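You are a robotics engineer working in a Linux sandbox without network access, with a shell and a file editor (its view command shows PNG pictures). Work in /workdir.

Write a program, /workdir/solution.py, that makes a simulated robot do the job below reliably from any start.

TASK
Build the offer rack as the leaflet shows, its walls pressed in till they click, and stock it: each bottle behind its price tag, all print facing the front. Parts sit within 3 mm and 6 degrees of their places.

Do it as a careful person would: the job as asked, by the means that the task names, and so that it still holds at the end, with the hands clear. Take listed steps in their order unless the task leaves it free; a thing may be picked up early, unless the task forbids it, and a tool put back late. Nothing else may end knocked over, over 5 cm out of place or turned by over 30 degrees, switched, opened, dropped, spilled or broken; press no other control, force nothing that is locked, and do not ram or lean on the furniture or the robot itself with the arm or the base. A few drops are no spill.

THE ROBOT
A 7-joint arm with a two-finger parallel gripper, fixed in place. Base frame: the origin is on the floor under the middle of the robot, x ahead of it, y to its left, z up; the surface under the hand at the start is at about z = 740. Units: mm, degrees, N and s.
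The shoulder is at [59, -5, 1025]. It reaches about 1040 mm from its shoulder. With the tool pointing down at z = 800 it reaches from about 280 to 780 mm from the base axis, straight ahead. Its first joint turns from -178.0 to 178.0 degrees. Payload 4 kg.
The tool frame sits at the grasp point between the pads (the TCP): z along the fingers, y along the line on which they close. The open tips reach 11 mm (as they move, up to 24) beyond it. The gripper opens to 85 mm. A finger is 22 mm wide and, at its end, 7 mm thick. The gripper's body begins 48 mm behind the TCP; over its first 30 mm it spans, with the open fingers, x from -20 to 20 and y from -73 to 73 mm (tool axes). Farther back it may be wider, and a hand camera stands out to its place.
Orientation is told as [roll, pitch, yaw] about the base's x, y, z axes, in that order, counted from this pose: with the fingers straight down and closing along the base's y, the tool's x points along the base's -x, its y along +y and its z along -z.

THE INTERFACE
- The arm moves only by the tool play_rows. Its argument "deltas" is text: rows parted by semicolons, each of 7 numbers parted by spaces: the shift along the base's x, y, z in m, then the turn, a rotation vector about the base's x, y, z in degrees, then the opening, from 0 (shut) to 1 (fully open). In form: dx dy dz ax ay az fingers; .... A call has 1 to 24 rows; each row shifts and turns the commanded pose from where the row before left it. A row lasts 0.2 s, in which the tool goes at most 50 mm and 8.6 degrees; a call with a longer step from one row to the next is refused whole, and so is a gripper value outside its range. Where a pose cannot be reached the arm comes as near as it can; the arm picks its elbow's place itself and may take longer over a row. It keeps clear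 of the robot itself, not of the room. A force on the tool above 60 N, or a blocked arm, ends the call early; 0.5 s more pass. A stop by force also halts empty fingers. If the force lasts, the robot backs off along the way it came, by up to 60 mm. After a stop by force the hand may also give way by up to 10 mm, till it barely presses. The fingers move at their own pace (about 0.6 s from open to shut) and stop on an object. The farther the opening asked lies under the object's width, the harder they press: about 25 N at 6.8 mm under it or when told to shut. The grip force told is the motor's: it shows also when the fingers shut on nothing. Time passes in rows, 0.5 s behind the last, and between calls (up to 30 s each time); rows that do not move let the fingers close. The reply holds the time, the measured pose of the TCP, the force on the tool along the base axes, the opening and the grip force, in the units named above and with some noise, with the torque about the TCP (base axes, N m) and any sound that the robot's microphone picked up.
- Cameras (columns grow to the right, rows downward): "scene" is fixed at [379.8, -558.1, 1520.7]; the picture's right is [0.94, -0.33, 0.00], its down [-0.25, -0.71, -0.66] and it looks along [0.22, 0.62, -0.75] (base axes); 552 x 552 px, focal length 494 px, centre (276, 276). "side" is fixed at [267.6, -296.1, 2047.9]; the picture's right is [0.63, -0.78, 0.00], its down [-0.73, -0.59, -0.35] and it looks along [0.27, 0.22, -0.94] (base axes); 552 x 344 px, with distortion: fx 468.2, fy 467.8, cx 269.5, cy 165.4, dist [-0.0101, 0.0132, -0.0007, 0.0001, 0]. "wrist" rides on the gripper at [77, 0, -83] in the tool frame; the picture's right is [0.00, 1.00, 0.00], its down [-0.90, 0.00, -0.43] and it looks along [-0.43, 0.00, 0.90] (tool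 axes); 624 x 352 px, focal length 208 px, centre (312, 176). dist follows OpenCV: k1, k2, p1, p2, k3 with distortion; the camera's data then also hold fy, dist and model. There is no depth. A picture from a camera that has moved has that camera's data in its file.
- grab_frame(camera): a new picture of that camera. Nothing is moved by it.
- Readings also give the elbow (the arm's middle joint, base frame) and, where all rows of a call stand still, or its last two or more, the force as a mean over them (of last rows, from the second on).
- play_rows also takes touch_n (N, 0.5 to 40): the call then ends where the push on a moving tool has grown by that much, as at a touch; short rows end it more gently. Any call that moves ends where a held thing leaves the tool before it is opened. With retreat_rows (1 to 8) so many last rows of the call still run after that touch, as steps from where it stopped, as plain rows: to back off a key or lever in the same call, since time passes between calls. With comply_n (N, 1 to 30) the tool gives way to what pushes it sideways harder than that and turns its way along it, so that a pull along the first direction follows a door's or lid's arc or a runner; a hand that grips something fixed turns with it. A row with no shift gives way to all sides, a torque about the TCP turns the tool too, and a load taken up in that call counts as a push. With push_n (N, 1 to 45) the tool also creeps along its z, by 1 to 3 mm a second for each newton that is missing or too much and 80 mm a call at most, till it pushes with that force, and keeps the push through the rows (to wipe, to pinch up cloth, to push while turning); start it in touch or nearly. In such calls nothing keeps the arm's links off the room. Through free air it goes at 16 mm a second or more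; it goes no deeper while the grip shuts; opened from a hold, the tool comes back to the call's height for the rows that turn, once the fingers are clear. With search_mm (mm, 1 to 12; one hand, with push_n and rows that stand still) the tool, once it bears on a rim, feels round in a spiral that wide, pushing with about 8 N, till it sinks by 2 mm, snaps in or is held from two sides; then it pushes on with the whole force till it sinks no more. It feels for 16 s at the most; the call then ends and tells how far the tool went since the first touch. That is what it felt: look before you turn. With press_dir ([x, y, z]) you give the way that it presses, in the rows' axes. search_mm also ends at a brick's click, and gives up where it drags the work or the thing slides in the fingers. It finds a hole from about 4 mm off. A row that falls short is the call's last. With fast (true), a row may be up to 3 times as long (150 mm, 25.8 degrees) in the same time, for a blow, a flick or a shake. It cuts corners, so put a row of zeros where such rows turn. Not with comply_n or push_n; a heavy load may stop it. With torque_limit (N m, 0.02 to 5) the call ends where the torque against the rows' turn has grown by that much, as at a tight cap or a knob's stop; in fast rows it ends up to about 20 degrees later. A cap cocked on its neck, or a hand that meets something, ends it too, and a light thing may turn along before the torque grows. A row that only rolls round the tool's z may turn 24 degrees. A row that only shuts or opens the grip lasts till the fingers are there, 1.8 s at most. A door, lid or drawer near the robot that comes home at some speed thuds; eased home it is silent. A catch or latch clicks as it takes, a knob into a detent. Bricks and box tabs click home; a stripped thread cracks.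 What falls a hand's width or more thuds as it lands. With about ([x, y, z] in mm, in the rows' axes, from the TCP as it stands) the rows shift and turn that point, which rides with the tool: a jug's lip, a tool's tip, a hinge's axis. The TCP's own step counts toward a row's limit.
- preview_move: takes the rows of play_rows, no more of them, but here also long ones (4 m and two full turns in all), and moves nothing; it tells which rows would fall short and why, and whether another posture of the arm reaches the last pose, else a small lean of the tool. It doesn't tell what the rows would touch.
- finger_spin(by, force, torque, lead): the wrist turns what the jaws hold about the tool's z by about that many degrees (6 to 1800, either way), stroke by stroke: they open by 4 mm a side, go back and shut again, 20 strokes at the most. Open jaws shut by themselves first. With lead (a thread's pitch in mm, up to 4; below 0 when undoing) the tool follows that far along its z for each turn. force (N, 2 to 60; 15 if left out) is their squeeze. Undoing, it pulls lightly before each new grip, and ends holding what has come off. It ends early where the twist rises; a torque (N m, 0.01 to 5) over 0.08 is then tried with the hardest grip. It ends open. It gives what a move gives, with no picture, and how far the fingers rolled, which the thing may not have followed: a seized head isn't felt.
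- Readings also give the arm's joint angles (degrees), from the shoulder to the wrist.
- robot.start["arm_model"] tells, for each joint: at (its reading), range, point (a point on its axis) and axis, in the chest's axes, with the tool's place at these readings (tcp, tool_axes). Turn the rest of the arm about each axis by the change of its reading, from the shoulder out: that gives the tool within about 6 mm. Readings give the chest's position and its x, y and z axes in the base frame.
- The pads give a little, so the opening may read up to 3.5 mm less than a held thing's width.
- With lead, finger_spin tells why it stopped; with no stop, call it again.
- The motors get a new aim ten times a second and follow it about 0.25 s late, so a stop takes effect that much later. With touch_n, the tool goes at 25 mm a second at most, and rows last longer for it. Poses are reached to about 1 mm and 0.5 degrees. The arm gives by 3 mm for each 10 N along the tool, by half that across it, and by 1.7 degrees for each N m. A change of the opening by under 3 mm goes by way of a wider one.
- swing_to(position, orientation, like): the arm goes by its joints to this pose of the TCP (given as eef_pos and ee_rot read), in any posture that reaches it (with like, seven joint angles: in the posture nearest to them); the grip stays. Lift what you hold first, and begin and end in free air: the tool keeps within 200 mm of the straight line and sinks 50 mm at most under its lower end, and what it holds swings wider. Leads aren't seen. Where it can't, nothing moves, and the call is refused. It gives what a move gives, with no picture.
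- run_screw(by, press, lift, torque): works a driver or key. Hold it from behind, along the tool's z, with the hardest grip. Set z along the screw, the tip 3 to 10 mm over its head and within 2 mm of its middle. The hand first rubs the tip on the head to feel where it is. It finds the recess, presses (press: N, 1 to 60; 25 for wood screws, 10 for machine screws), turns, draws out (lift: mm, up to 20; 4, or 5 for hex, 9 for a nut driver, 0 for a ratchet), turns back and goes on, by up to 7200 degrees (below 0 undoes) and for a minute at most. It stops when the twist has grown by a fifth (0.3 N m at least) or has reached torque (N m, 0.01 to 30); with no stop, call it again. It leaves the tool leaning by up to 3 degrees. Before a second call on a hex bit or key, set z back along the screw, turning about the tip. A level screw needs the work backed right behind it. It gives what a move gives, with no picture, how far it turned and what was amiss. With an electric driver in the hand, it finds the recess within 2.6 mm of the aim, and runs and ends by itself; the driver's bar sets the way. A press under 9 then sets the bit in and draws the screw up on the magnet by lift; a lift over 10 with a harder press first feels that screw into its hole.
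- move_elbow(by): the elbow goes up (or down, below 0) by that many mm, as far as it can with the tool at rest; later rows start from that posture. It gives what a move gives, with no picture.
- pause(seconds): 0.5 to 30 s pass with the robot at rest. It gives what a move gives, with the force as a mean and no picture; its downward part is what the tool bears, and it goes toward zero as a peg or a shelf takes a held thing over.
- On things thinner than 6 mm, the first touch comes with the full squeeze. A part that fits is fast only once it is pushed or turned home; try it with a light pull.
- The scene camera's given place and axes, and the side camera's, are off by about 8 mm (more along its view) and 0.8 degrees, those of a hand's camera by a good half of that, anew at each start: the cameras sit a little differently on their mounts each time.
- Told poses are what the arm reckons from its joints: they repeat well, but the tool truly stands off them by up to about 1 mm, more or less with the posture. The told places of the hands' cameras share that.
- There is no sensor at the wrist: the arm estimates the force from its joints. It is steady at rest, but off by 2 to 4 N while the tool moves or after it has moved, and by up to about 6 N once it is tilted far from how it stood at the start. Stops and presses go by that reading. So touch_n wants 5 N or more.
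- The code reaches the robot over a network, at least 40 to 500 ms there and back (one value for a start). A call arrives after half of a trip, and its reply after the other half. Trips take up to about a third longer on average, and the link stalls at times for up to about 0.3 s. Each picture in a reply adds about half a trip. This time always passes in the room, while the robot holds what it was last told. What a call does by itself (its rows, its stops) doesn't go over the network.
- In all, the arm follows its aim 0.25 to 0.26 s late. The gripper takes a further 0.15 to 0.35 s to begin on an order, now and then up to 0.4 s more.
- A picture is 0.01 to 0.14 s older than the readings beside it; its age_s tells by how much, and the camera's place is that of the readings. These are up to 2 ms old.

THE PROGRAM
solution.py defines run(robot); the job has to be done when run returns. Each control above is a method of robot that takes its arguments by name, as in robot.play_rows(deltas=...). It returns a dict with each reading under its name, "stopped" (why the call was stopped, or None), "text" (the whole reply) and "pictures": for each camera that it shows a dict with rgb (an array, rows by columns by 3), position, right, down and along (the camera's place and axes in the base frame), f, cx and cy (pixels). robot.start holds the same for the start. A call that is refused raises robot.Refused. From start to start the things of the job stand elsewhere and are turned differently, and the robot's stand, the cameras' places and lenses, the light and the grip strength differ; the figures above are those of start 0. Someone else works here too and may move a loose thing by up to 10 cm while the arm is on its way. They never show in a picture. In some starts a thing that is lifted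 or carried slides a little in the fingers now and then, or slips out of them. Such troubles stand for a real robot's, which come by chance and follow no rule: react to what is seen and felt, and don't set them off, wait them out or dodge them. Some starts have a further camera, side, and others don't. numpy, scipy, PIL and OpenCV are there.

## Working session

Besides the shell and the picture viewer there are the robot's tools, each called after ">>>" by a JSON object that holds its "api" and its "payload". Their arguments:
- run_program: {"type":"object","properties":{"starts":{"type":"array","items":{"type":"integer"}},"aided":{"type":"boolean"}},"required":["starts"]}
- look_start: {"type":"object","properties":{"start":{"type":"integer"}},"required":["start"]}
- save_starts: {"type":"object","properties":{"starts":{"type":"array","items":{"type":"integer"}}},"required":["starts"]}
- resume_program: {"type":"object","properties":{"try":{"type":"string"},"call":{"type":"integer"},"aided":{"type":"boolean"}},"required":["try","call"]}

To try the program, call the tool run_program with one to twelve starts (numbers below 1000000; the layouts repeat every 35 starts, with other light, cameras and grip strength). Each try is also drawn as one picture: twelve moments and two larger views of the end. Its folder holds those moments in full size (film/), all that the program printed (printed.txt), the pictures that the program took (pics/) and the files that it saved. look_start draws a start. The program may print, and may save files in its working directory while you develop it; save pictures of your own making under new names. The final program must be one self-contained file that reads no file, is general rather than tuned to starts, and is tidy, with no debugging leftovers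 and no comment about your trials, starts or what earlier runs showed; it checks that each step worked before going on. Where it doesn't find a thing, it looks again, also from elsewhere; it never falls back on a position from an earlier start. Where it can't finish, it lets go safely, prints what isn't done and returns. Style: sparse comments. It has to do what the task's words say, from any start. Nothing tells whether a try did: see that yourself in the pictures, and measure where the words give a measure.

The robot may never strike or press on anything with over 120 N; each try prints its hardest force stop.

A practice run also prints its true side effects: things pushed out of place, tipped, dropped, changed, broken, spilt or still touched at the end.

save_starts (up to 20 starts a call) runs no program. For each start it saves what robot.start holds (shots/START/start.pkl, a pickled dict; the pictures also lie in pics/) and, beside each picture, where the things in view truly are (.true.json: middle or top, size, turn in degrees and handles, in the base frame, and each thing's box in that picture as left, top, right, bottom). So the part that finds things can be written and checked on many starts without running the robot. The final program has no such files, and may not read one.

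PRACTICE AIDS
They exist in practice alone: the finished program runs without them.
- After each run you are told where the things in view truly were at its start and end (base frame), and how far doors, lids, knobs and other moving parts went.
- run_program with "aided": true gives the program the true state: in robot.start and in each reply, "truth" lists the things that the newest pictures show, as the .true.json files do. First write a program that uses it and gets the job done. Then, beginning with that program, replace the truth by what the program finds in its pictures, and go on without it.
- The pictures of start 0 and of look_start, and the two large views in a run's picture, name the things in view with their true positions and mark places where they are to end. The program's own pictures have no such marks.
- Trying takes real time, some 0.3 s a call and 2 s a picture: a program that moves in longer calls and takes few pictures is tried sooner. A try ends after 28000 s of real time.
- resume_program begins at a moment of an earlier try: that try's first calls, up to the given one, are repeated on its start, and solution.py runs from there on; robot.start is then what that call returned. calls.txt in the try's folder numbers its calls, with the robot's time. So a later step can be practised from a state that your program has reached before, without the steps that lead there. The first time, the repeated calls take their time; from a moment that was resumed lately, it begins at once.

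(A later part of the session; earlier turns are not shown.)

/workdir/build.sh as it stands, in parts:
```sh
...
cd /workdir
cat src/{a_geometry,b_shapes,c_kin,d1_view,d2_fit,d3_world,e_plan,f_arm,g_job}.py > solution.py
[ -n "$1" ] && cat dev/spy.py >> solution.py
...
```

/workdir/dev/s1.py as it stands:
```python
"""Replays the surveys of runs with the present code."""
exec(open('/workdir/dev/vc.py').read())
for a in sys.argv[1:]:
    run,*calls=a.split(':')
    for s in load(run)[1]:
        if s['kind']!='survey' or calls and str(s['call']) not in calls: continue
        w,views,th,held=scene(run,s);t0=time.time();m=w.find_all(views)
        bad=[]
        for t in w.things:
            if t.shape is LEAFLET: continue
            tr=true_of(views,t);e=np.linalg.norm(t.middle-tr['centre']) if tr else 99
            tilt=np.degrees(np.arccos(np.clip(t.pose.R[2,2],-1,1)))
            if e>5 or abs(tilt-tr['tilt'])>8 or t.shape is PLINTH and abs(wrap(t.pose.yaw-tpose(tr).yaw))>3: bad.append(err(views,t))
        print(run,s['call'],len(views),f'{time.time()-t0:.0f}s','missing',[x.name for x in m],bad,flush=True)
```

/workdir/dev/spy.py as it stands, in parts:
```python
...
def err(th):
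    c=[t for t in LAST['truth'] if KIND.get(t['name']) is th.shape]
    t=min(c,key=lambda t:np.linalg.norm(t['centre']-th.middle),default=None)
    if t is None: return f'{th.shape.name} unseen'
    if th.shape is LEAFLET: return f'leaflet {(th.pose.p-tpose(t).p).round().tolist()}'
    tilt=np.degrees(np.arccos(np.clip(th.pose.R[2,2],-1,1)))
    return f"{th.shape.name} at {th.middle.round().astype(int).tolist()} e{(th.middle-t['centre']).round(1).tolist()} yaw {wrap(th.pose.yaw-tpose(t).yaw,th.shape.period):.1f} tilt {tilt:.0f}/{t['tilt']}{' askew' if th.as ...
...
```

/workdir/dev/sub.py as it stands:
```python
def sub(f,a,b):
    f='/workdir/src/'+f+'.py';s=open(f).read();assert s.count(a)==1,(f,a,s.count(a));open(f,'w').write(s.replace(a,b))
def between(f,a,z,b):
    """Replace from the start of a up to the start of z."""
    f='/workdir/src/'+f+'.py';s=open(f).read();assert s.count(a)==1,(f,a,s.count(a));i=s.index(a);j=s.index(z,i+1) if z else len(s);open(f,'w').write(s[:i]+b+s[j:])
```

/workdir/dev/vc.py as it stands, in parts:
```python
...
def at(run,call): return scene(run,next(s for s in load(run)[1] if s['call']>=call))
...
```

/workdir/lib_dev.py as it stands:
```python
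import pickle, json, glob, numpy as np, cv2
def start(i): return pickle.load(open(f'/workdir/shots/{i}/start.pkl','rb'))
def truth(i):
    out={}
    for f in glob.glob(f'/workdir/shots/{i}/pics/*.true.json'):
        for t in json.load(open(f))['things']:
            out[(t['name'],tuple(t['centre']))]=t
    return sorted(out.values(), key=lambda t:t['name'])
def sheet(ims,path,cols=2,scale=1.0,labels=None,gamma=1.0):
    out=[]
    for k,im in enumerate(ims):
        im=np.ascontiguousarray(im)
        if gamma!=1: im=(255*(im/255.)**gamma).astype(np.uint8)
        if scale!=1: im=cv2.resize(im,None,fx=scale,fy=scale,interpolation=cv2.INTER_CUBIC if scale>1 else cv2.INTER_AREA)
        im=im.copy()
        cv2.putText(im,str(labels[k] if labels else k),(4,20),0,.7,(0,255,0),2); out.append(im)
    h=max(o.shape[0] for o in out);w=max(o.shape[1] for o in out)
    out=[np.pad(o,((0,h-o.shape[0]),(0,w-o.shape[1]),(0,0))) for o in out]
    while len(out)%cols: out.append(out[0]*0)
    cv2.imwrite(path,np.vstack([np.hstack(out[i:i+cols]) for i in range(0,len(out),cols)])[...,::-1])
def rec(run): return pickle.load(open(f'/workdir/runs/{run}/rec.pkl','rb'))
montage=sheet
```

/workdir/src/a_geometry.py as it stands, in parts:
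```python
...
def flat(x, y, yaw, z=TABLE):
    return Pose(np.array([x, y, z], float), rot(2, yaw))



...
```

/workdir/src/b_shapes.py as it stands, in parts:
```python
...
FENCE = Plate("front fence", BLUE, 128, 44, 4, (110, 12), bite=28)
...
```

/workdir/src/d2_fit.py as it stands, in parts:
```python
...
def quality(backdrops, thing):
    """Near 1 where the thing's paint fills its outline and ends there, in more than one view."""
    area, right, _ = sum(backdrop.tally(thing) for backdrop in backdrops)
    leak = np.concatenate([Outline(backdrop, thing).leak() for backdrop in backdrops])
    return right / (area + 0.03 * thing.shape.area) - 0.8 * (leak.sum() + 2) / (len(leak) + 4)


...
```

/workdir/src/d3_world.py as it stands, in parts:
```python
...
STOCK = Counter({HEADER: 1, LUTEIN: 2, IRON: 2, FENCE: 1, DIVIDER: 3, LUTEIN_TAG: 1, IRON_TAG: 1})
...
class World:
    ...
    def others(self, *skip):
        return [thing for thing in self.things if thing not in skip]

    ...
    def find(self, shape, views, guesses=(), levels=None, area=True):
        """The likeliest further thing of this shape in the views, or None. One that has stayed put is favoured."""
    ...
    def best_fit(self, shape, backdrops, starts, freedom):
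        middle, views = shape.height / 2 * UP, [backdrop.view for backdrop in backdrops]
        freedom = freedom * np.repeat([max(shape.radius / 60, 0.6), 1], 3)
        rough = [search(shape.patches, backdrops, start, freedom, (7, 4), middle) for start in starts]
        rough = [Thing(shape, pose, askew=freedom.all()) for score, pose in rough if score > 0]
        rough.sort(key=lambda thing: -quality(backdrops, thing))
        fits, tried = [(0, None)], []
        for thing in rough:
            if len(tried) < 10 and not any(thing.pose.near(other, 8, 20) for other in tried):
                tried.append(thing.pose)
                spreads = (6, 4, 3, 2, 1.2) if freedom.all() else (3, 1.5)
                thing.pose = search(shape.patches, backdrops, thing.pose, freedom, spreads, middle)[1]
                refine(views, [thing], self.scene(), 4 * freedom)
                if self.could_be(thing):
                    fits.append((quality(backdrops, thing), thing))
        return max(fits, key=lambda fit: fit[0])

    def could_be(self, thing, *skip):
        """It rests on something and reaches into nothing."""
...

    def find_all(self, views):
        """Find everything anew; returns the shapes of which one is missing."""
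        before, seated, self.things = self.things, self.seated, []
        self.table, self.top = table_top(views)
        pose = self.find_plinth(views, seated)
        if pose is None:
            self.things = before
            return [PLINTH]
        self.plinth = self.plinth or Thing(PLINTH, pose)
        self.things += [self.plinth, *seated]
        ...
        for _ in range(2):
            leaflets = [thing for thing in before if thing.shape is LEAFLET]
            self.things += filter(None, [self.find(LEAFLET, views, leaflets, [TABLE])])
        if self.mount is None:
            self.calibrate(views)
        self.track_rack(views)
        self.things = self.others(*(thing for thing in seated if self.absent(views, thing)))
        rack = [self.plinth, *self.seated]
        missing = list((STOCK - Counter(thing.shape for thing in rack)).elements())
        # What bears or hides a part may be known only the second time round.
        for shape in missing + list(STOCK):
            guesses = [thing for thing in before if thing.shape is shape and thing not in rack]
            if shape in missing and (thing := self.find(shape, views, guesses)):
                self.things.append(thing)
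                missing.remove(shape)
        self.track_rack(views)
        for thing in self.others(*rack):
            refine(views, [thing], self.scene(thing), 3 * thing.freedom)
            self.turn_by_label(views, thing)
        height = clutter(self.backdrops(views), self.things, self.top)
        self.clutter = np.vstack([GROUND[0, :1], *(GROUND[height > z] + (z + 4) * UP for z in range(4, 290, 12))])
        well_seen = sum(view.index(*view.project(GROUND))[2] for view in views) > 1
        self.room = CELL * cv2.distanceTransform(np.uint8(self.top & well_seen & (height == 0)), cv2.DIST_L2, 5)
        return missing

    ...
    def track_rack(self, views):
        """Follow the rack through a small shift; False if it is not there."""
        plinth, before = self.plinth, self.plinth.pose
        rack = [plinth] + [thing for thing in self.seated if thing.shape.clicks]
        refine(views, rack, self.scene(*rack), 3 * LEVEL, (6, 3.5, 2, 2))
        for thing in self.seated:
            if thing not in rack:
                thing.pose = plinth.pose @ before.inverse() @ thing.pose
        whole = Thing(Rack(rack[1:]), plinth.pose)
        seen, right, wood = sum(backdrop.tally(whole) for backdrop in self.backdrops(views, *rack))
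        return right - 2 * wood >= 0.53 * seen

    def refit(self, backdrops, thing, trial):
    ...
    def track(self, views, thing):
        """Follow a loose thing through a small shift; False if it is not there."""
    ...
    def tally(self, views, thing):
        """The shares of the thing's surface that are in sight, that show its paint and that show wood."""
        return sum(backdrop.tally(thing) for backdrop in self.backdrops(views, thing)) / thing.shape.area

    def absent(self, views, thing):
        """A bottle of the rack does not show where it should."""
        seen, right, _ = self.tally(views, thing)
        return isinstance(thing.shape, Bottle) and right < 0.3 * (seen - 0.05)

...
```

View /tmp/a.png

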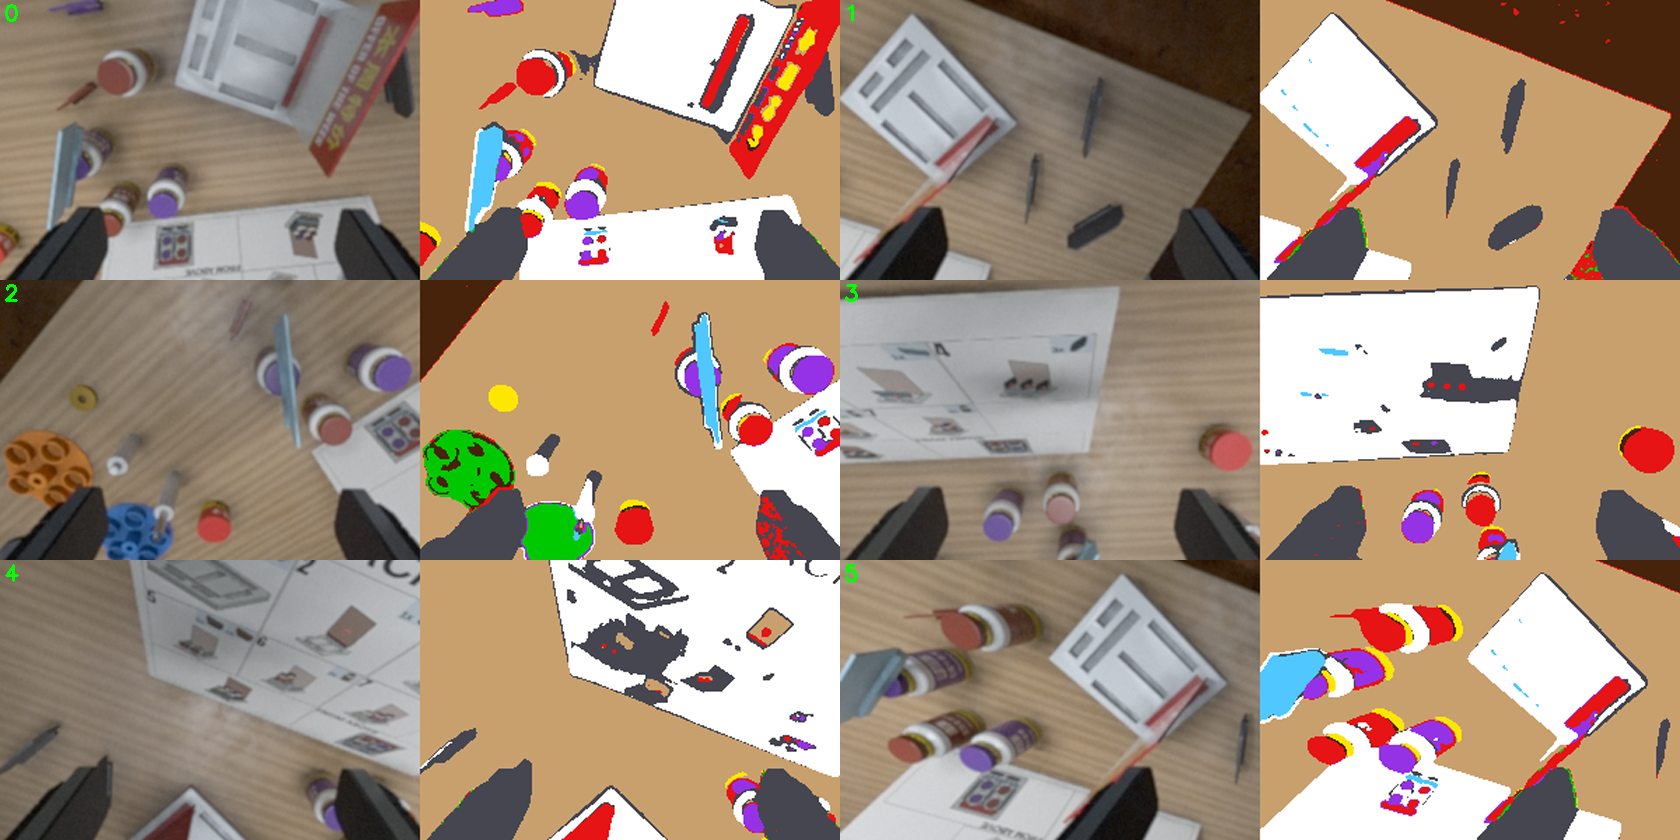

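```bash
cd /workdir && rm -rf src_old6 && cp -r src src_old6 && python3 - <<'E'
exec(open('/workdir/dev/sub.py').read())
sub('d3_world','''        missing = list((STOCK - Counter(thing.shape for thing in rack)).elements())
        # What bears or hides a part may be known only the second time round.
        for shape in missing + list(STOCK):
            guesses = [thing for thing in before if thing.shape is shape and thing not in rack]
            if shape in missing and (thing := self.find(shape, views, guesses)):
                self.things.append(thing)
                missing.remove(shape)
        self.track_rack(views)
''','''        missing = self.find_parts(views, [thing for thing in before if thing.shape in STOCK and thing not in rack])
        self.track_rack(views)
''')
sub('d3_world','''    def find_all(self, views):
''','''    def find_parts(self, views, before):
        """Find the loose parts, given those known before; returns the shapes of which one is missing."""
        missing = list((STOCK - Counter(thing.shape for thing in self.seated)).elements())
        self.things += [replace(thing, place=None) for thing in before]
        self.things = self.others(*(thing for thing in self.loose if not self.track(views, thing)))
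        stayed = self.loose
        # What bears or hides a part may be known only the second time round.
        for shape in missing + list(STOCK):
            if shape in missing:
                old = next((thing for thing in stayed if thing.shape is shape and thing in self.things), None)
                self.things = self.others(old)
                guesses = [old] if old else [thing for thing in before if thing.shape is shape]
                if thing := self.find(shape, views, guesses) or old and replace(old):
                    self.things.append(thing)
                    missing.remove(shape)
        return missing

    def find_all(self, views):
''')
sub('d3_world','''                if self.could_be(thing):
                    fits.append((quality(backdrops, thing), thing))
''','''                fits.append((quality(backdrops, thing) - 0.3 * (not self.could_be(thing)), thing))
''')
sub('d3_world','''        return right - 2 * wood >= 0.53 * seen
''','''        return right - 2 * wood >= 0.53 * seen - 0.025 * whole.shape.area
''')
E
python3 dev/s1.py 017_start132:138,150,163; ls runs | tail -30
```

```text
015_start107
015_start108
015_start109
015_start110
015_start111
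015_start112
015_start113
015_start114
016_start115
016_start116
016_start117
016_start118
016_start119
016_start120
016_start121
016_start122
016_start123
016_start124
016_start125
016_start133
017_start121
017_start126
017_start127
017_start128
017_start129
017_start130
017_start131
017_start132
017_start134
017_start135
```

```bash
cd /workdir && export OMP_NUM_THREADS=1; (python3 dev/s1.py 017_start132:138:150:163:175:188:200 017_start121 017_start126 017_start127 017_start128 > /tmp/s1a.txt 2>&1 &) ; timeout 560 python3 dev/s1.py 017_start129 017_start130 017_start131 017_start134 017_start135 > /tmp/s1b.txt 2>&1; cat /tmp/s1a.txt /tmp/s1b.txt | cut -c1-220
```

```text
017_start132 138 6 6s missing [] []
017_start132 150 12 20s missing ['lutein bottle', 'front fence'] ['iron pric e[347.4, -517.7, 0.0] yaw 106.4 tilt 0/0']
017_start132 163 6 9s missing ['lutein bottle', 'front fence'] ['iron pric e[359.7, -393.2, 21.5] yaw -74.6 tilt 119/0 askew']
017_start132 175 12 18s missing ['front fence'] ['lutein bo e[130.7, -44.8, -12.3] yaw -143.5 tilt 72/0 askew', 'iron pric e[269.4, 73.6, 46.7] yaw 166.4 tilt 74/0 askew']
017_start132 188 6 11s missing ['lutein bottle', 'front fence'] ['iron pric e[354.8, -392.8, 19.1] yaw -39.5 tilt 108/0 askew']
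017_start132 200 12 20s missing ['lutein bottle', 'front fence'] ['iron pric e[352.5, -394.4, 19.6] yaw -37.4 tilt 109/0 askew']
017_start121 13 6 12s missing [] []
017_start121 21 10 6s missing [] []
017_start121 80 6 3s missing [] []
017_start121 111 6 3s missing [] []
017_start121 144 6 3s missing [] []
017_start121 201 6 4s missing [] []
017_start121 230 6 4s missing [] []
017_start121 331 6 4s missing [] []
017_start121 469 6 3s missing [] []
017_start121 502 6 3s missing [] []
017_start121 565 6 4s missing [] []
017_start121 662 6 3s missing [] []
017_start121 710 7 4s missing [] []
017_start121 796 6 3s missing [] []
017_start121 892 6 2s missing [] []
017_start121 920 6 3s missing [] []
017_start126 13 6 12s missing [] []
017_start126 21 10 5s missing [] []
017_start126 109 6 3s missing [] []
017_start126 202 6 3s missing [] []
017_start126 357 6 3s missing [] []
017_start126 451 6 4s missing [] []
017_start126 500 6 2s missing [] []
017_start126 636 7 3s missing [] []
017_start129 13 6 14s missing [] []
017_start129 21 10 6s missing [] []
017_start129 85 6 4s missing [] []
017_start129 129 6 6s missing [] []
017_start129 165 6 3s missing [] []
017_start129 245 6 3s missing [] []
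017_start129 332 6 2s missing [] []
017_start129 516 6 3s missing [] []
017_start129 650 6 2s missing [] []
017_start129 698 6 1s missing [] []
017_start129 742 6 1s missing [] []
017_start130 13 6 12s missing [] []
017_start130 21 10 5s missing [] []
017_start130 80 6 3s missing [] ['front fen e[0.4, -1.0, 6.4] yaw 1.0 tilt 97/92']
017_start130 142 6 4s missing [] []
017_start130 228 6 5s missing [] []
017_start130 411 6 3s missing [] []
017_start131 13 6 13s missing [] []
017_start131 21 10 6s missing [] []
017_start131 51 6 3s missing [] []
017_start131 109 6 3s missing [] []
017_start131 396 6 3s missing [] []
017_start131 426 6 3s missing [] []
017_start134 13 6 15s missing [] []
017_start134 21 10 8s missing [] []
017_start134 265 6 2s missing [] []
017_start134 417 6 3s missing [] []
017_start134 478 6 3s missing [] []
017_start134 512 6 3s missing [] []
017_start135 13 6 13s missing [] []
017_start135 21 10 6s missing [] []
017_start135 142 6 4s missing [] ['divider e[-5.8, 0.8, -21.4] yaw -11.1 tilt 95/60']
017_start135 179 6 3s missing [] ['divider e[2.4, -6.5, -24.4] yaw -7.9 tilt 95/38']
017_start135 212 7 5s missing [] ['divider e[-1.3, 8.1, -22.0] yaw 4.8 tilt 0/22']
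017_start135 244 8 6s missing [] []
017_start135 352 6 3s missing [] []
017_start135 413 6 4s missing [] []
017_start135 475 6 4s missing [] []
```

```bash
cd /workdir && cat /tmp/s1a.txt | tail -22 | cut -c1-200; python3 - <<'E'
exec(open('/workdir/dev/sub.py').read())
sub('d3_world','''        self.things = self.others(*(thing for thing in self.loose if not self.track(views, thing)))
        stayed = self.loose
''','''        self.things = self.others(*(thing for thing in self.loose if not self.has_stayed(views, thing)))
        stayed = self.loose
''')
sub('d3_world','''    def absent(self, views, thing):
''','''    def has_stayed(self, views, thing):
        """The thing is found again where it was, or shows there from under something else."""
        seen, right, wood = self.tally(views, thing)
        return self.track(views, thing) or right > 0.25 * seen > wood

    def absent(self, views, thing):
''')
E
cat > /tmp/v.py <<'E'
exec(open('/workdir/dev/vc.py').read())
w,views,th,held=at('017_start132',138)
f=next(t for t in w.things if t.shape is FENCE); f.pose=flat(420,100,30)
print(w.find_all(views),[err(views,t) for t in w.loose])
E
python3 /tmp/v.py; cat dev/spy.py dev/stress.py
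```

```text
017_start121 230 6 4s missing [] []
017_start121 331 6 4s missing [] []
017_start121 469 6 3s missing [] []
017_start121 502 6 3s missing [] []
017_start121 565 6 4s missing [] []
017_start121 662 6 3s missing [] []
017_start121 710 7 4s missing [] []
017_start121 796 6 3s missing [] []
017_start121 892 6 2s missing [] []
017_start121 920 6 3s missing [] []
017_start126 13 6 12s missing [] []
017_start126 21 10 5s missing [] []
017_start126 109 6 3s missing [] []
017_start126 202 6 3s missing [] []
017_start126 357 6 3s missing [] []
017_start126 451 6 4s missing [] []
017_start126 500 6 2s missing [] []
017_start126 636 7 3s missing [] []
017_start127 13 6 14s missing [] []
017_start127 21 10 6s missing [] []
017_start127 52 6 6s missing [] ['header bo e[-1.6, 0.8, -5.0] yaw 0.1 tilt 93/90']
017_start127 69 7 6s missing [] ['header bo e[-1.7, 0.7, -5.0] yaw 0.1 tilt 93/90']
[] ['lutein bo e[-0.3, 1.1, 0.5] yaw -9.7 tilt 0/0', 'lutein bo e[-0.3, 0.7, 0.5] yaw 0.0 tilt 0/0', 'iron bott e[-0.0, 1.4, 0.5] yaw 0.1 tilt 0/0', 'iron bott e[-0.4, 1.0, 0.5] yaw 1.6 tilt 0/0', 'front fen e[0.2, 0.5, -0.0] yaw 0.1 tilt 0/0', 'divider e[-0.0, 0.7, -0.0] yaw -1.0 tilt 0/0', 'divider e[-0.7, 1.3, 0.0] yaw -0.1 tilt 0/0', 'divider e[-1.5, -0.0, -0.0] yaw 1.2 tilt 0/0', 'lutein pr e[-0.2, 1.3, 0.0] yaw 0.9 tilt 0/0', 'iron pric e[0.0, 1.5, 0.0] yaw 0.2 tilt 0/0']


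import pickle, time, traceback
KIND={'rack plinth':PLINTH,'red header board':HEADER,'blue front fence':FENCE,'grey divider':DIVIDER,'brown price tag':IRON_TAG,'purple price tag':LUTEIN_TAG,'small iron bottle':IRON,'small lutein bottle':LUTEIN,'leaflet':LEAFLET}
REC=[];LAST={'truth':[]};LOG=open('log.txt','w')
def say(*a): print(*a,file=LOG,flush=True)
def tpose(t):
    p=flat(*t['centre'][:2],t['yaw']+(90 if 'div' in t['name'] else 0),t['centre'][2]-t['size'][2]/2)
    return p@flat(0,-96.5,0,0) if t['name']=='leaflet' else p
def err(th):
    c=[t for t in LAST['truth'] if KIND.get(t['name']) is th.shape]
    t=min(c,key=lambda t:np.linalg.norm(t['centre']-th.middle),default=None)
    if t is None: return f'{th.shape.name} unseen'
    if th.shape is LEAFLET: return f'leaflet {(th.pose.p-tpose(t).p).round().tolist()}'
    tilt=np.degrees(np.arccos(np.clip(th.pose.R[2,2],-1,1)))
    return f"{th.shape.name} at {th.middle.round().astype(int).tolist()} e{(th.middle-t['centre']).round(1).tolist()} yaw {wrap(th.pose.yaw-tpose(t).yaw,th.shape.period):.1f} tilt {tilt:.0f}/{t['tilt']}{' askew' if th.askew else ''}"
class Spy:
    def __init__(s,r): s.r=r;s.start=r.start;s.Refused=r.Refused;REC.append(('start',{k:v for k,v in r.start.items() if k!='pictures'}))
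    def __getattr__(s,n):
        def f(**k):
            try: r=getattr(s.r,n)(**k)
            except s.r.Refused as e: say(f'{len(REC)} {n} REFUSED {e}');REC.append((n,str(e)));raise
            keep={a:b for a,b in r.items() if a!='pictures'}
            if n=='grab_frame':
                LAST['truth']=r.get('truth',[]);pic=dict(r['pictures']['wrist']);pic['rgb']=cv2.imencode('.png',np.asarray(pic['rgb']))[1];keep['pictures']={'wrist':pic}
                say(len(REC),'PIC')
            elif 't' in r:
                who='<'.join(fr.name for fr in traceback.extract_stack()[::-1][1:8] if fr.name not in('slide','still','w','g','rows','jump'))
                say(f"{len(REC)} t{r['t']} {who} { {a:b for a,b in k.items() if a not in('deltas','position','orientation','like','press_dir')} or ''} {r['eef_pos']} {r['ee_rot']} F{r['force']} g{r['finger_gap']}/{r['grasp_force']} q{np.round(r['joint angles']).astype(int).tolist()} {r.get('heard','')} {(r['stopped'] or '').replace('; the commanded pose is now the measured one','').replace('the force on the tool changed by as much as was asked','touch')[:200]}")
            REC.append((n,keep))
            return r
        return f
def hook(cls,name,after):
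    orig=getattr(cls,name)
    def w(s,*a,**k):
        try: r=orig(s,*a,**k)
        except Mishap as e: say('# MISHAP in',name,e);raise
        except Exception: say('# ERROR',traceback.format_exc());raise
        after(s,r,*a);return r
    setattr(cls,name,w)
def off(w,th):
    ds=[(w.plinth.pose@way).inverse()@th.pose for sh,pl in STEPS if sh is th.shape for way in ways(sh,pl)]
    d=min(ds,key=lambda d:np.linalg.norm(d.p)+abs(d.yaw)/100);return f'off {d.p.round(1).tolist()} {d.yaw:.1f}'
def true_offs(T):
    pl=next((tpose(t) for t in T if t['name']=='rack plinth'),None);out=[]
    for sh,place in STEPS if pl else ():
        c=[((pl@place).inverse()@tpose(t),t) for t in T if KIND.get(t['name']) is sh]
        d,t=min(c,key=lambda d:np.linalg.norm(d[0].p),default=(None,None))
        out.append(d and (d.p,wrap(d.yaw,sh.period),t['tilt']))
    return out
def after_accept(s,r,part,n):
    if s.world.over_rack(part.middle):
        k=min(range(11),key=lambda k:np.linalg.norm((s.world.plinth.pose@STEPS[k][1]).p-part.pose.p));t=(true_offs(LAST['truth']) or [None]*11)[k]
        say('# ACCEPT',k,n,bool(r),off(s.world,part),'true',t and (t[0].round(1).tolist(),round(t[1]),t[2]))
hook(Job,'confirm',lambda s,r,v,th:say('# confirm',len(v),err(th)))
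hook(Job,'examine',lambda s,r,th,near:say('# examined',len(r),err(th)))
hook(Job,'accept',after_accept)
hook(Job,'take',lambda s,r,th,pick,v:say('# took',th.shape.name,f'lean {pick.hold.lean:.0f} cost {pick.cost:.1f} gap {pick.gap:.0f} foot {pick.by_foot} tipped {pick.entry is not pick.closing}'))
hook(Job,'drag',lambda s,r,th,m:say('# dragged',th.shape.name,m.stroke.round().tolist(),f'cost {m.cost:.0f} lean {m.pick.entry.lean:.0f}'))
hook(Job,'advance',lambda s,r,*a:None)
hook(Job,'recover',lambda s,r:None)
hook(World,'find_all',lambda s,r,v:say('# found',len(v),'missing',[x.name for x in r],*['\n#   '+err(t) for t in s.things if not t.place]))
hook(World,'turn_by_label',lambda s,r,v,th:r or say('# label unread',len(v)))
SNAP=[]
def snap(kind,job_or_world,views,thing):
    w=getattr(job_or_world,'world',job_or_world);P=lambda p:p and (p.p,p.R)
    SNAP.append(dict(kind=kind,call=len(REC),views=[(v.number,P(v.tool),v.gap) for v in views],thing=w.things.index(thing) if thing in w.things else None,
        held=w.things.index(JOB[0].arm.part) if JOB[0].arm.part in w.things else None,
        things=[(t.shape.name,P(t.pose),P(t.place),t.askew) for t in w.things],table=w.table and w.table.shape.corners[:len(w.table.shape.corners)//2]+0.5*UP,top=w.top,mount=P(w.mount),tint=w.tint,clutter=w.clutter.astype('f4'),room=w.room.astype('f4')))
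JOB=[]
def before(cls,name,f):
    orig=getattr(cls,name)
    def w(s,*a,**k): f(s,*a);return orig(s,*a,**k)
    setattr(cls,name,w)
before(Job,'confirm',lambda s,v,th:snap('confirm',s,v,th))
before(World,'find_all',lambda s,v:snap('survey',s,v,None))
hook(Job,'look',lambda s,r:setattr(r,'number',len(REC)-1))
def run(robot):
    t0=time.time();job=Job(Spy(robot));JOB.append(job)
    try: job.run()
    except Exception as e: print('ERR',repr(e)[:300],[f.name for f in traceback.extract_tb(e.__traceback__)])
    try:
        job.look();o=true_offs(LAST['truth'])
        print('offs',' '.join('?' if t is None else f'{np.linalg.norm(t[0]):.1f}/{t[1]:.0f}' for t in o[5:]),'walls',round(max([np.linalg.norm(t[0]) for t in o[:5] if t],default=-1),1),end=' ')
    except Exception as e: print(repr(e))
    pickle.dump(REC,open('rec2.pkl','wb'));pickle.dump(SNAP,open('snap.pkl','wb'))
    print('real',round(time.time()-t0),'cpu',round(time.process_time()),'pics',sum(n=='grab_frame' for n,_ in REC))


# Practice only: lets held parts fall on purpose, to exercise the recovery.
DROP={'left':4,'at':None};RNG=np.random.default_rng()
def arm_drop(s,r,th,pick,v):
    DROP['at']=None
    if DROP['left'] and RNG.random()<(0.45 if isinstance(th.shape,Bottle) else 0.15 if pick.by_foot else 0.3): DROP['at']=int(RNG.choice([0,0,1,2,2]))
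hook(Job,'take',arm_drop)
plain=Spy.__getattr__
def dropping(s,n):
    f=plain(s,n)
    def g(**k):
        arm=JOB[0].arm if JOB else None
        if n in('play_rows','swing_to') and arm and arm.part and DROP['at'] is not None and 'touch_n' not in k and 'push_n' not in k:
            DROP['at']-=1
            if DROP['at']<0:
                DROP['at']=None;DROP['left']-=1
                if n=='swing_to':
                    d=(np.array(k['position'])-arm.pose.p)*(1,1,0)*RNG.uniform(.2,.9);m=int(np.linalg.norm(d)/22)+1
                    rows=[[*(d/m/1000),0,0,0,0] for _ in range(min(m,18))]
                else: rows=[[float(v) for v in r.split()] for r in k['deltas'].split(';')]
                j=len(rows)-2 if n=='swing_to' else int(RNG.integers(len(rows)));j=max(j,0)
                rows+=[[0]*7 for _ in range(max(0,j+6-len(rows)))]
                for r in rows[j:j+3]: r[6]=(arm.width+4)/85
                say('# DROP',arm.part.shape.name,n,'row',j,'of',len(rows),'hold lean',round(arm.hold.lean),'from',arm.part.pose.p.round().tolist())
                reply=plain(s,'play_rows')(deltas=';'.join(' '.join(f'{v:.6f}' for v in r) for r in rows[:24]))
                reply['stopped']=reply['stopped'] or 'dropped'
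                return reply
        return f(**k)
    return g
Spy.__getattr__=dropping
```

```bash
cd /workdir && sleep 45; tail -22 /tmp/s1a.txt | cut -c1-200; for r in 017_start127 017_start128 017_start126; do echo $r; grep -h ACCEPT runs/$r/log.txt | cut -c1-110; cat runs/$r/printed.txt | tail -2; done
```

```text
017_start126 13 6 12s missing [] []
017_start126 21 10 5s missing [] []
017_start126 109 6 3s missing [] []
017_start126 202 6 3s missing [] []
017_start126 357 6 3s missing [] []
017_start126 451 6 4s missing [] []
017_start126 500 6 2s missing [] []
017_start126 636 7 3s missing [] []
017_start127 13 6 14s missing [] []
017_start127 21 10 6s missing [] []
017_start127 52 6 6s missing [] ['header bo e[-1.6, 0.8, -5.0] yaw 0.1 tilt 93/90']
017_start127 69 7 6s missing [] ['header bo e[-1.7, 0.7, -5.0] yaw 0.1 tilt 93/90']
017_start127 98 8 4s missing [] ['header bo e[-0.5, 0.0, -5.0] yaw 0.8 tilt 93/90']
017_start127 323 6 3s missing [] []
017_start127 395 6 4s missing [] []
017_start128 13 6 13s missing [] []
017_start128 22 10 6s missing [] []
017_start128 81 6 3s missing [] []
017_start128 142 6 4s missing [] []
017_start128 196 7 4s missing [] []
017_start128 228 6 4s missing [] []
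017_start128 573 6 2s missing [] []
017_start127
# ACCEPT 5 0 False off [-96.7, -161.4, 12.0] -51.5 true ([164.7, 354.7, -12.0], 170, 0)
# ACCEPT 5 0 False off [-96.8, -161.3, 12.0] -51.4 true ([164.7, 354.7, -12.0], 170, 0)
# ACCEPT 5 1 True off [-0.0, 0.1, 0.0] -0.7 true ([0.1, 0.6, 0.0], 0, 0)
# ACCEPT 6 1 True off [0.3, -0.6, 0.0] 0.4 true ([0.1, 0.7, 0.0], 0, 0)
# ACCEPT 7 1 True off [-0.1, 1.2, -0.0] -1.2 true ([-0.4, 1.0, 0.5], -1, 0)
# ACCEPT 8 1 False off [-3.2, -0.1, -0.0] -0.7 true ([-3.5, -0.3, 0.5], 1, 0)
# ACCEPT 8 2 False off [-2.5, 0.1, 0.0] -1.0 true ([-2.6, 0.8, 0.5], 1, 0)
# ACCEPT 8 3 False off [-2.5, -0.4, -0.0] -0.4 true ([-2.5, -0.2, 0.5], 1, 0)
# ACCEPT 8 4 True off [-2.2, -0.2, -0.0] -0.7 true ([-2.5, -0.2, 0.5], 1, 0)
# ACCEPT 9 1 False off [0.5, -2.1, -0.0] -2.0 true ([-0.1, -2.9, 0.5], -1, 0)
# ACCEPT 9 2 True off [-0.4, 0.2, -0.0] 1.7 true ([-1.3, 0.0, 0.5], 3, 0)
# ACCEPT 10 1 True off [-0.2, 0.1, -0.0] 0.1 true ([-0.4, -0.0, 0.5], 1, 0)
# ACCEPT 5 44 True off [0.6, 0.8, -0.0] 0.4 true ([0.1, 0.6, 0.0], 0, 0)
# ACCEPT 6 44 True off [0.3, -0.6, -0.0] -0.3 true ([0.1, 0.7, 0.0], 0, 0)
# ACCEPT 7 44 True off [-0.1, 0.6, -0.0] -1.2 true ([-0.4, 1.0, 0.5], -1, 0)
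# ACCEPT 8 44 True off [-2.2, -0.1, -0.0] -0.7 true ([-2.5, -0.2, 0.5], 1, 0)
# ACCEPT 9 44 True off [0.1, -0.3, -0.0] 1.7 true ([-1.3, 0.0, 0.5], 3, 0)
# ACCEPT 10 44 True off [-0.1, 0.2, -0.0] 0.1 true ([-0.4, -0.0, 0.5], 1, 0)
The rack is built and stocked.
offs 0.6/0 0.7/0 1.2/-1 2.6/1 1.4/3 0.7/1 walls 0.7 real 1413 cpu 117 pics 152
017_start128
# ACCEPT 5 1 True off [0.5, -0.0, 0.0] 0.4 true ([0.3, -0.0, 0.0], 0, 0)
# ACCEPT 6 1 True off [-0.4, -0.0, -0.0] -0.2 true ([-0.9, 0.6, 0.0], 0, 0)
# ACCEPT 7 1 True off [-1.3, -0.0, -0.0] 1.0 true ([-1.3, -0.1, 0.5], 1, 0)
# ACCEPT 8 1 False off [-2.7, -0.5, -0.0] -0.5 true ([-2.5, -0.2, 0.5], -2, 0)
# ACCEPT 8 2 False off [-2.7, -0.6, -0.0] -0.1 true ([-3.5, -0.3, 0.5], -1, 0)
# ACCEPT 8 3 False off [-2.3, 0.5, -0.0] -1.7 true ([-2.6, 0.8, 0.5], -2, 0)
# ACCEPT 8 4 False off [-0.7, 3.3, -0.0] 16.6 true ([-0.7, 3.9, 0.5], 19, 0)
# ACCEPT 8 5 False off [2.3, -1.4, -0.0] 2.8 true ([2.5, -0.9, 0.5], 3, 0)
# ACCEPT 8 6 True off [-2.2, -0.8, -0.0] 2.1 true ([-2.5, -0.2, 0.5], 1, 0)
# ACCEPT 9 1 True off [-0.1, -1.2, -0.0] 0.5 true ([-0.2, -0.9, 0.5], 0, 0)
# ACCEPT 10 1 True off [0.0, 0.7, -0.0] -0.3 true ([-0.5, 1.0, 0.5], -1, 0)
# ACCEPT 5 44 True off [0.8, 0.1, -0.0] -0.1 true ([0.1, 0.6, 0.0], -1, 0)
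# ACCEPT 6 44 True off [-0.1, 0.2, -0.0] 0.2 true ([-0.9, 0.6, 0.0], 0, 0)
# ACCEPT 7 44 False off [-1.8, 2.3, -0.0] 1.0 true ([-1.5, 2.9, 0.5], 1, 0)
# ACCEPT 7 1 False off [-1.3, 2.2, -0.0] 0.7 true ([-1.5, 2.9, 0.5], 1, 0)
# ACCEPT 7 2 True off [-0.5, -0.3, -0.0] -0.3 true ([-0.3, -0.0, 0.5], 0, 0)
# ACCEPT 8 44 True off [-2.1, -0.9, -0.0] 2.1 true ([-2.5, -0.2, 0.5], 1, 0)
# ACCEPT 9 44 True off [-0.0, -0.9, -0.0] 0.5 true ([-0.2, -0.9, 0.5], 0, 0)
# ACCEPT 10 44 True off [-0.0, 0.4, -0.0] -0.3 true ([-0.5, 1.0, 0.5], -1, 0)
The rack is built and stocked.
offs 0.6/-1 1.1/0 0.6/0 2.6/1 1.1/0 1.2/-1 walls 0.8 real 1508 cpu 110 pics 152
017_start126
# ACCEPT 5 1 True off [0.3, 0.2, 0.0] 0.5 true ([0.3, -0.1, 0.0], 0, 0)
# ACCEPT 6 1 True off [-0.5, -0.0, 0.0] -0.4 true ([0.8, 0.2, 0.0], 0, 0)
# ACCEPT 7 1 True off [0.9, -0.4, 0.0] 0.5 true ([1.2, -1.0, 0.5], 1, 0)
# ACCEPT 8 1 True off [-0.2, 0.4, 0.0] -1.3 true ([0.0, 0.4, 0.5], 0, 0)
# ACCEPT 9 1 True off [0.8, 0.8, 0.0] 2.1 true ([0.5, 0.1, 0.5], 3, 0)
# ACCEPT 10 1 True off [1.2, 0.7, 0.0] -0.3 true ([1.5, 1.0, 0.5], 0, 0)
# ACCEPT 5 44 True off [0.0, -0.0, -0.0] -0.5 true ([0.3, -0.1, 0.0], 0, 0)
# ACCEPT 6 44 True off [-0.2, 0.2, -0.0] -0.2 true ([0.8, 0.2, 0.0], 0, 0)
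# ACCEPT 7 44 True off [0.9, -0.0, -0.0] 0.5 true ([1.2, -1.0, 0.5], 1, 0)
# ACCEPT 8 44 True off [0.2, 0.7, -0.0] -1.3 true ([0.0, 0.4, 0.5], 0, 0)
# ACCEPT 9 44 True off [0.6, 0.4, -0.0] 2.1 true ([0.5, 0.1, 0.5], 3, 0)
# ACCEPT 10 44 True off [1.6, 1.0, -0.0] -0.3 true ([1.5, 1.0, 0.5], 0, 0)
The rack is built and stocked.
offs 0.4/0 0.8/0 1.7/1 0.6/0 0.7/3 1.8/0 walls 0.9 real 1680 cpu 141 pics 152
```

```bash
cd /workdir && grep -n -B12 -A6 "out of reach" runs/017_start126/log.txt | cut -c1-210 | head -60; cat dev/b2.py dev/b4.py
```

```text
638-477 t1211.8 follow<withdraw<drag  [641.6, 187.5, 849.2] [-0.2, 0.1, 154.5] F[2.1, -0.4, -0.4] g0.0/36.4 q[18, 51, 1, 64, -1, 65, -43]  
639-# dragged iron bottle [36.0, -17.0, 0.0] cost 6 lean 0
640-478 t1214.1 follow<go<travel<travel  [641.3, 187.4, 925.0] [-0.2, 0.1, 154.5] F[2.2, 0.4, 0.3] g0.0/35.7 q[18, 46, 1, 58, -1, 75, -43]  
641-479 t1223.7 swing<travel<travel<views_from<examine  [672.5, 272.9, 938.3] [0.1, 0.1, -25.8] F[1.1, 0.1, 0.4] g0.0/36.0 q[23, 58, -2, 32, 2, 90, 130]  
642-480 t1225.2 follow<go<travel<travel  [707.0, 289.5, 862.1] [0.0, 0.1, -25.8] F[0.5, -0.3, 0.3] g0.0/36.2 q[24, 70, -2, 20, 2, 90, 130]  
643-481 t1227.0 grip<views_from<examine  [707.2, 289.4, 862.4] [0.1, 0.0, -25.8] F[1.1, -0.1, 0.4] g84.8/0.0 q[24, 70, -2, 20, 2, 90, 130]  
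644-482 PIC
645-483 t1236.7 swing<travel<travel<views_from<examine  [591.3, 104.1, 888.0] [12.4, -13.4, 153.2] F[1.6, 0.1, 0.4] g84.8/0.2 q[12, 53, 1, 54, 1, 91, -37]  
646-484 PIC
647-# confirm 2 iron bottle at [633, 193, 764] e[0.6, -0.5, -0.5] yaw 179.9 tilt 90/90
648-# examined 2 iron bottle at [633, 193, 764] e[0.6, -0.5, -0.5] yaw 179.9 tilt 90/90
649-485 t1239.2 grip<take  [591.2, 104.2, 888.1] [12.4, -13.4, 153.2] F[1.5, 0.2, 0.7] g59.9/0.0 q[12, 53, 1, 54, 1, 91, -37]  
650:# MISHAP in take a pose is out of reach
651:# MISHAP in take a pose is out of reach
652:# MISHAP in advance a pose is out of reach
653-486 t1240.4 follow<withdraw<recover  [590.8, 104.2, 913.5] [12.3, -13.3, 153.2] F[1.1, -0.3, -0.2] g59.9/0.0 q[12, 52, 1, 52, 1, 94, -37]  
654-487 t1250.7 swing<travel<travel<views_from<survey  [430.5, 132.0, 1060.0] [-0.1, 0.4, -11.2] F[1.7, 0.3, 0.9] g59.9/0.0 q[19, 12, 0, 90, 0, 78, 149]  
655-488 t1252.1 grip<views_from<survey<recover  [430.8, 131.7, 1059.8] [0.0, -0.1, -10.8] F[1.8, -0.4, 1.3] g84.8/0.1 q[19, 12, 0, 91, 0, 78, 150]  
656-489 PIC
657-490 t1254.9 swing<travel<travel<views_from<survey  [300.7, 334.5, 1059.7] [0.0, 0.2, 20.0] F[1.3, -0.1, 0.4] g84.8/0.1 q[52, 15, -3, 87, 1, 79, 145]  
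658-491 PIC
"""Error of a racked bottle's measured offset, against the truth; per view too."""
exec(open('/workdir/dev/vc.py').read())
import glob
def true_plinth(T):
    pl=next((tpose(t) for t in T if t['name']=='rack plinth'),None)
    if pl is None: return None
    A=[(0,0)];B=[pl.p[:2]]
    for sh,place in STEPS[:7]:
        c=[np.array(t['centre'][:2]) for t in T if KIND.get(t['name']) is sh and np.linalg.norm(np.array(t['centre'][:2])-(pl@place).p[:2])<3]
        if c: A.append(place.p[:2]);B.append(c[0])
    A=np.array(A,float);B=np.array(B,float);W=np.r_[2.5,np.ones(len(A)-1)]
    best=[]
    for yaw in pl.yaw+np.linspace(-.5,.5,11):
        r=B-A@rot(2,yaw)[:2,:2].T;c=np.average(r,0,W);best.append((W@((r-c)**2).sum(1),yaw,c))
    _,yaw,c=min(best,key=FIRST);return flat(*np.clip(c,pl.p[:2]-.5,pl.p[:2]+.5),yaw)
def cases(args):
    for run in sorted(os.path.basename(r) for a in args for r in glob.glob(f'/workdir/runs/{a}*')):
        SN=load(run)[1]
        for k,s in enumerate(SN):
            if s['kind']!='confirm' or 'bottle' not in s['things'][s['thing']][0] or s['held'] is not None: continue
            if k+1<len(SN) and SN[k+1]['views'][0][0]==s['views'][0][0]: continue
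            p=Pose(*s['things'][s['thing']][1])
            if abs(p.p[2]-762)>2 or p.R[2,2]<.99: continue
            w,V,th,_=scene(run,s);T=list({(t['name'],tuple(t['centre'])):t for v in V for t in v.truth}.values());pl=true_plinth(T);t=true_of(V,th)
            if pl and t and t['tilt']<2: yield run,s['call'],w,V,th,pl.local(np.array(t['centre'],float))[:2]
if __name__=='__main__':
    R=[];S=[]
    for run,call,w,V,th,tr in cases(sys.argv[1:]):
        w.track_rack(V);w.track(V,th);e=w.plinth.pose.local(th.pose.p)[:2]-tr
        d=np.mean([unit(th.middle-v.camera.p) for v in V],0)@w.plinth.pose.R
        R.append([int(run[-3:]),call,len(V),*e,*d[:2],*tr])
        for v in V:
            keep=w.plinth.pose,th.pose
            w.track_rack([v]);w.track([v],th);e=w.plinth.pose.local(th.pose.p)[:2]-tr
            d=(th.middle-v.camera.p)@w.plinth.pose.R;S.append([*e,*d,*tr])
            w.move_rack(keep[0]);th.pose=keep[1]
    np.save('/tmp/R.npy',R);np.save('/tmp/S.npy',S)
import numpy as np;np.set_printoptions(precision=2,suppress=True,linewidth=160)
R=np.load('/tmp/R.npy');S=np.load('/tmp/S.npy');e=R[:,3:5]
print(len(R),'mean',e.mean(0),'std',e.std(0),'norm pct',np.percentile(np.hypot(*e.T),(50,90,97,100)))
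for name,m in (('rear',R[:,8]>5),('front',R[:,8]<5),('left',R[:,7]<0),('right',R[:,7]>0)): print(name,e[m].mean(0),e[m].std(0))
d=S[:,2:5];h=np.hypot(*d[:,:2].T);ang=np.degrees(np.arctan2(h,-d[:,2]));u=d[:,:2]/h[:,None]
al=(S[:,:2]*u).sum(1);ac=S[:,0]*u[:,1]-S[:,1]*u[:,0]
for a,b in((15,25),(25,35),(35,45),(45,70)):
    m=(ang>=a)&(ang<b);print(a,b,m.sum(),'along',np.median(al[m]).round(2),al[m].std().round(2),'across',ac[m].mean().round(2),ac[m].std().round(2))
```

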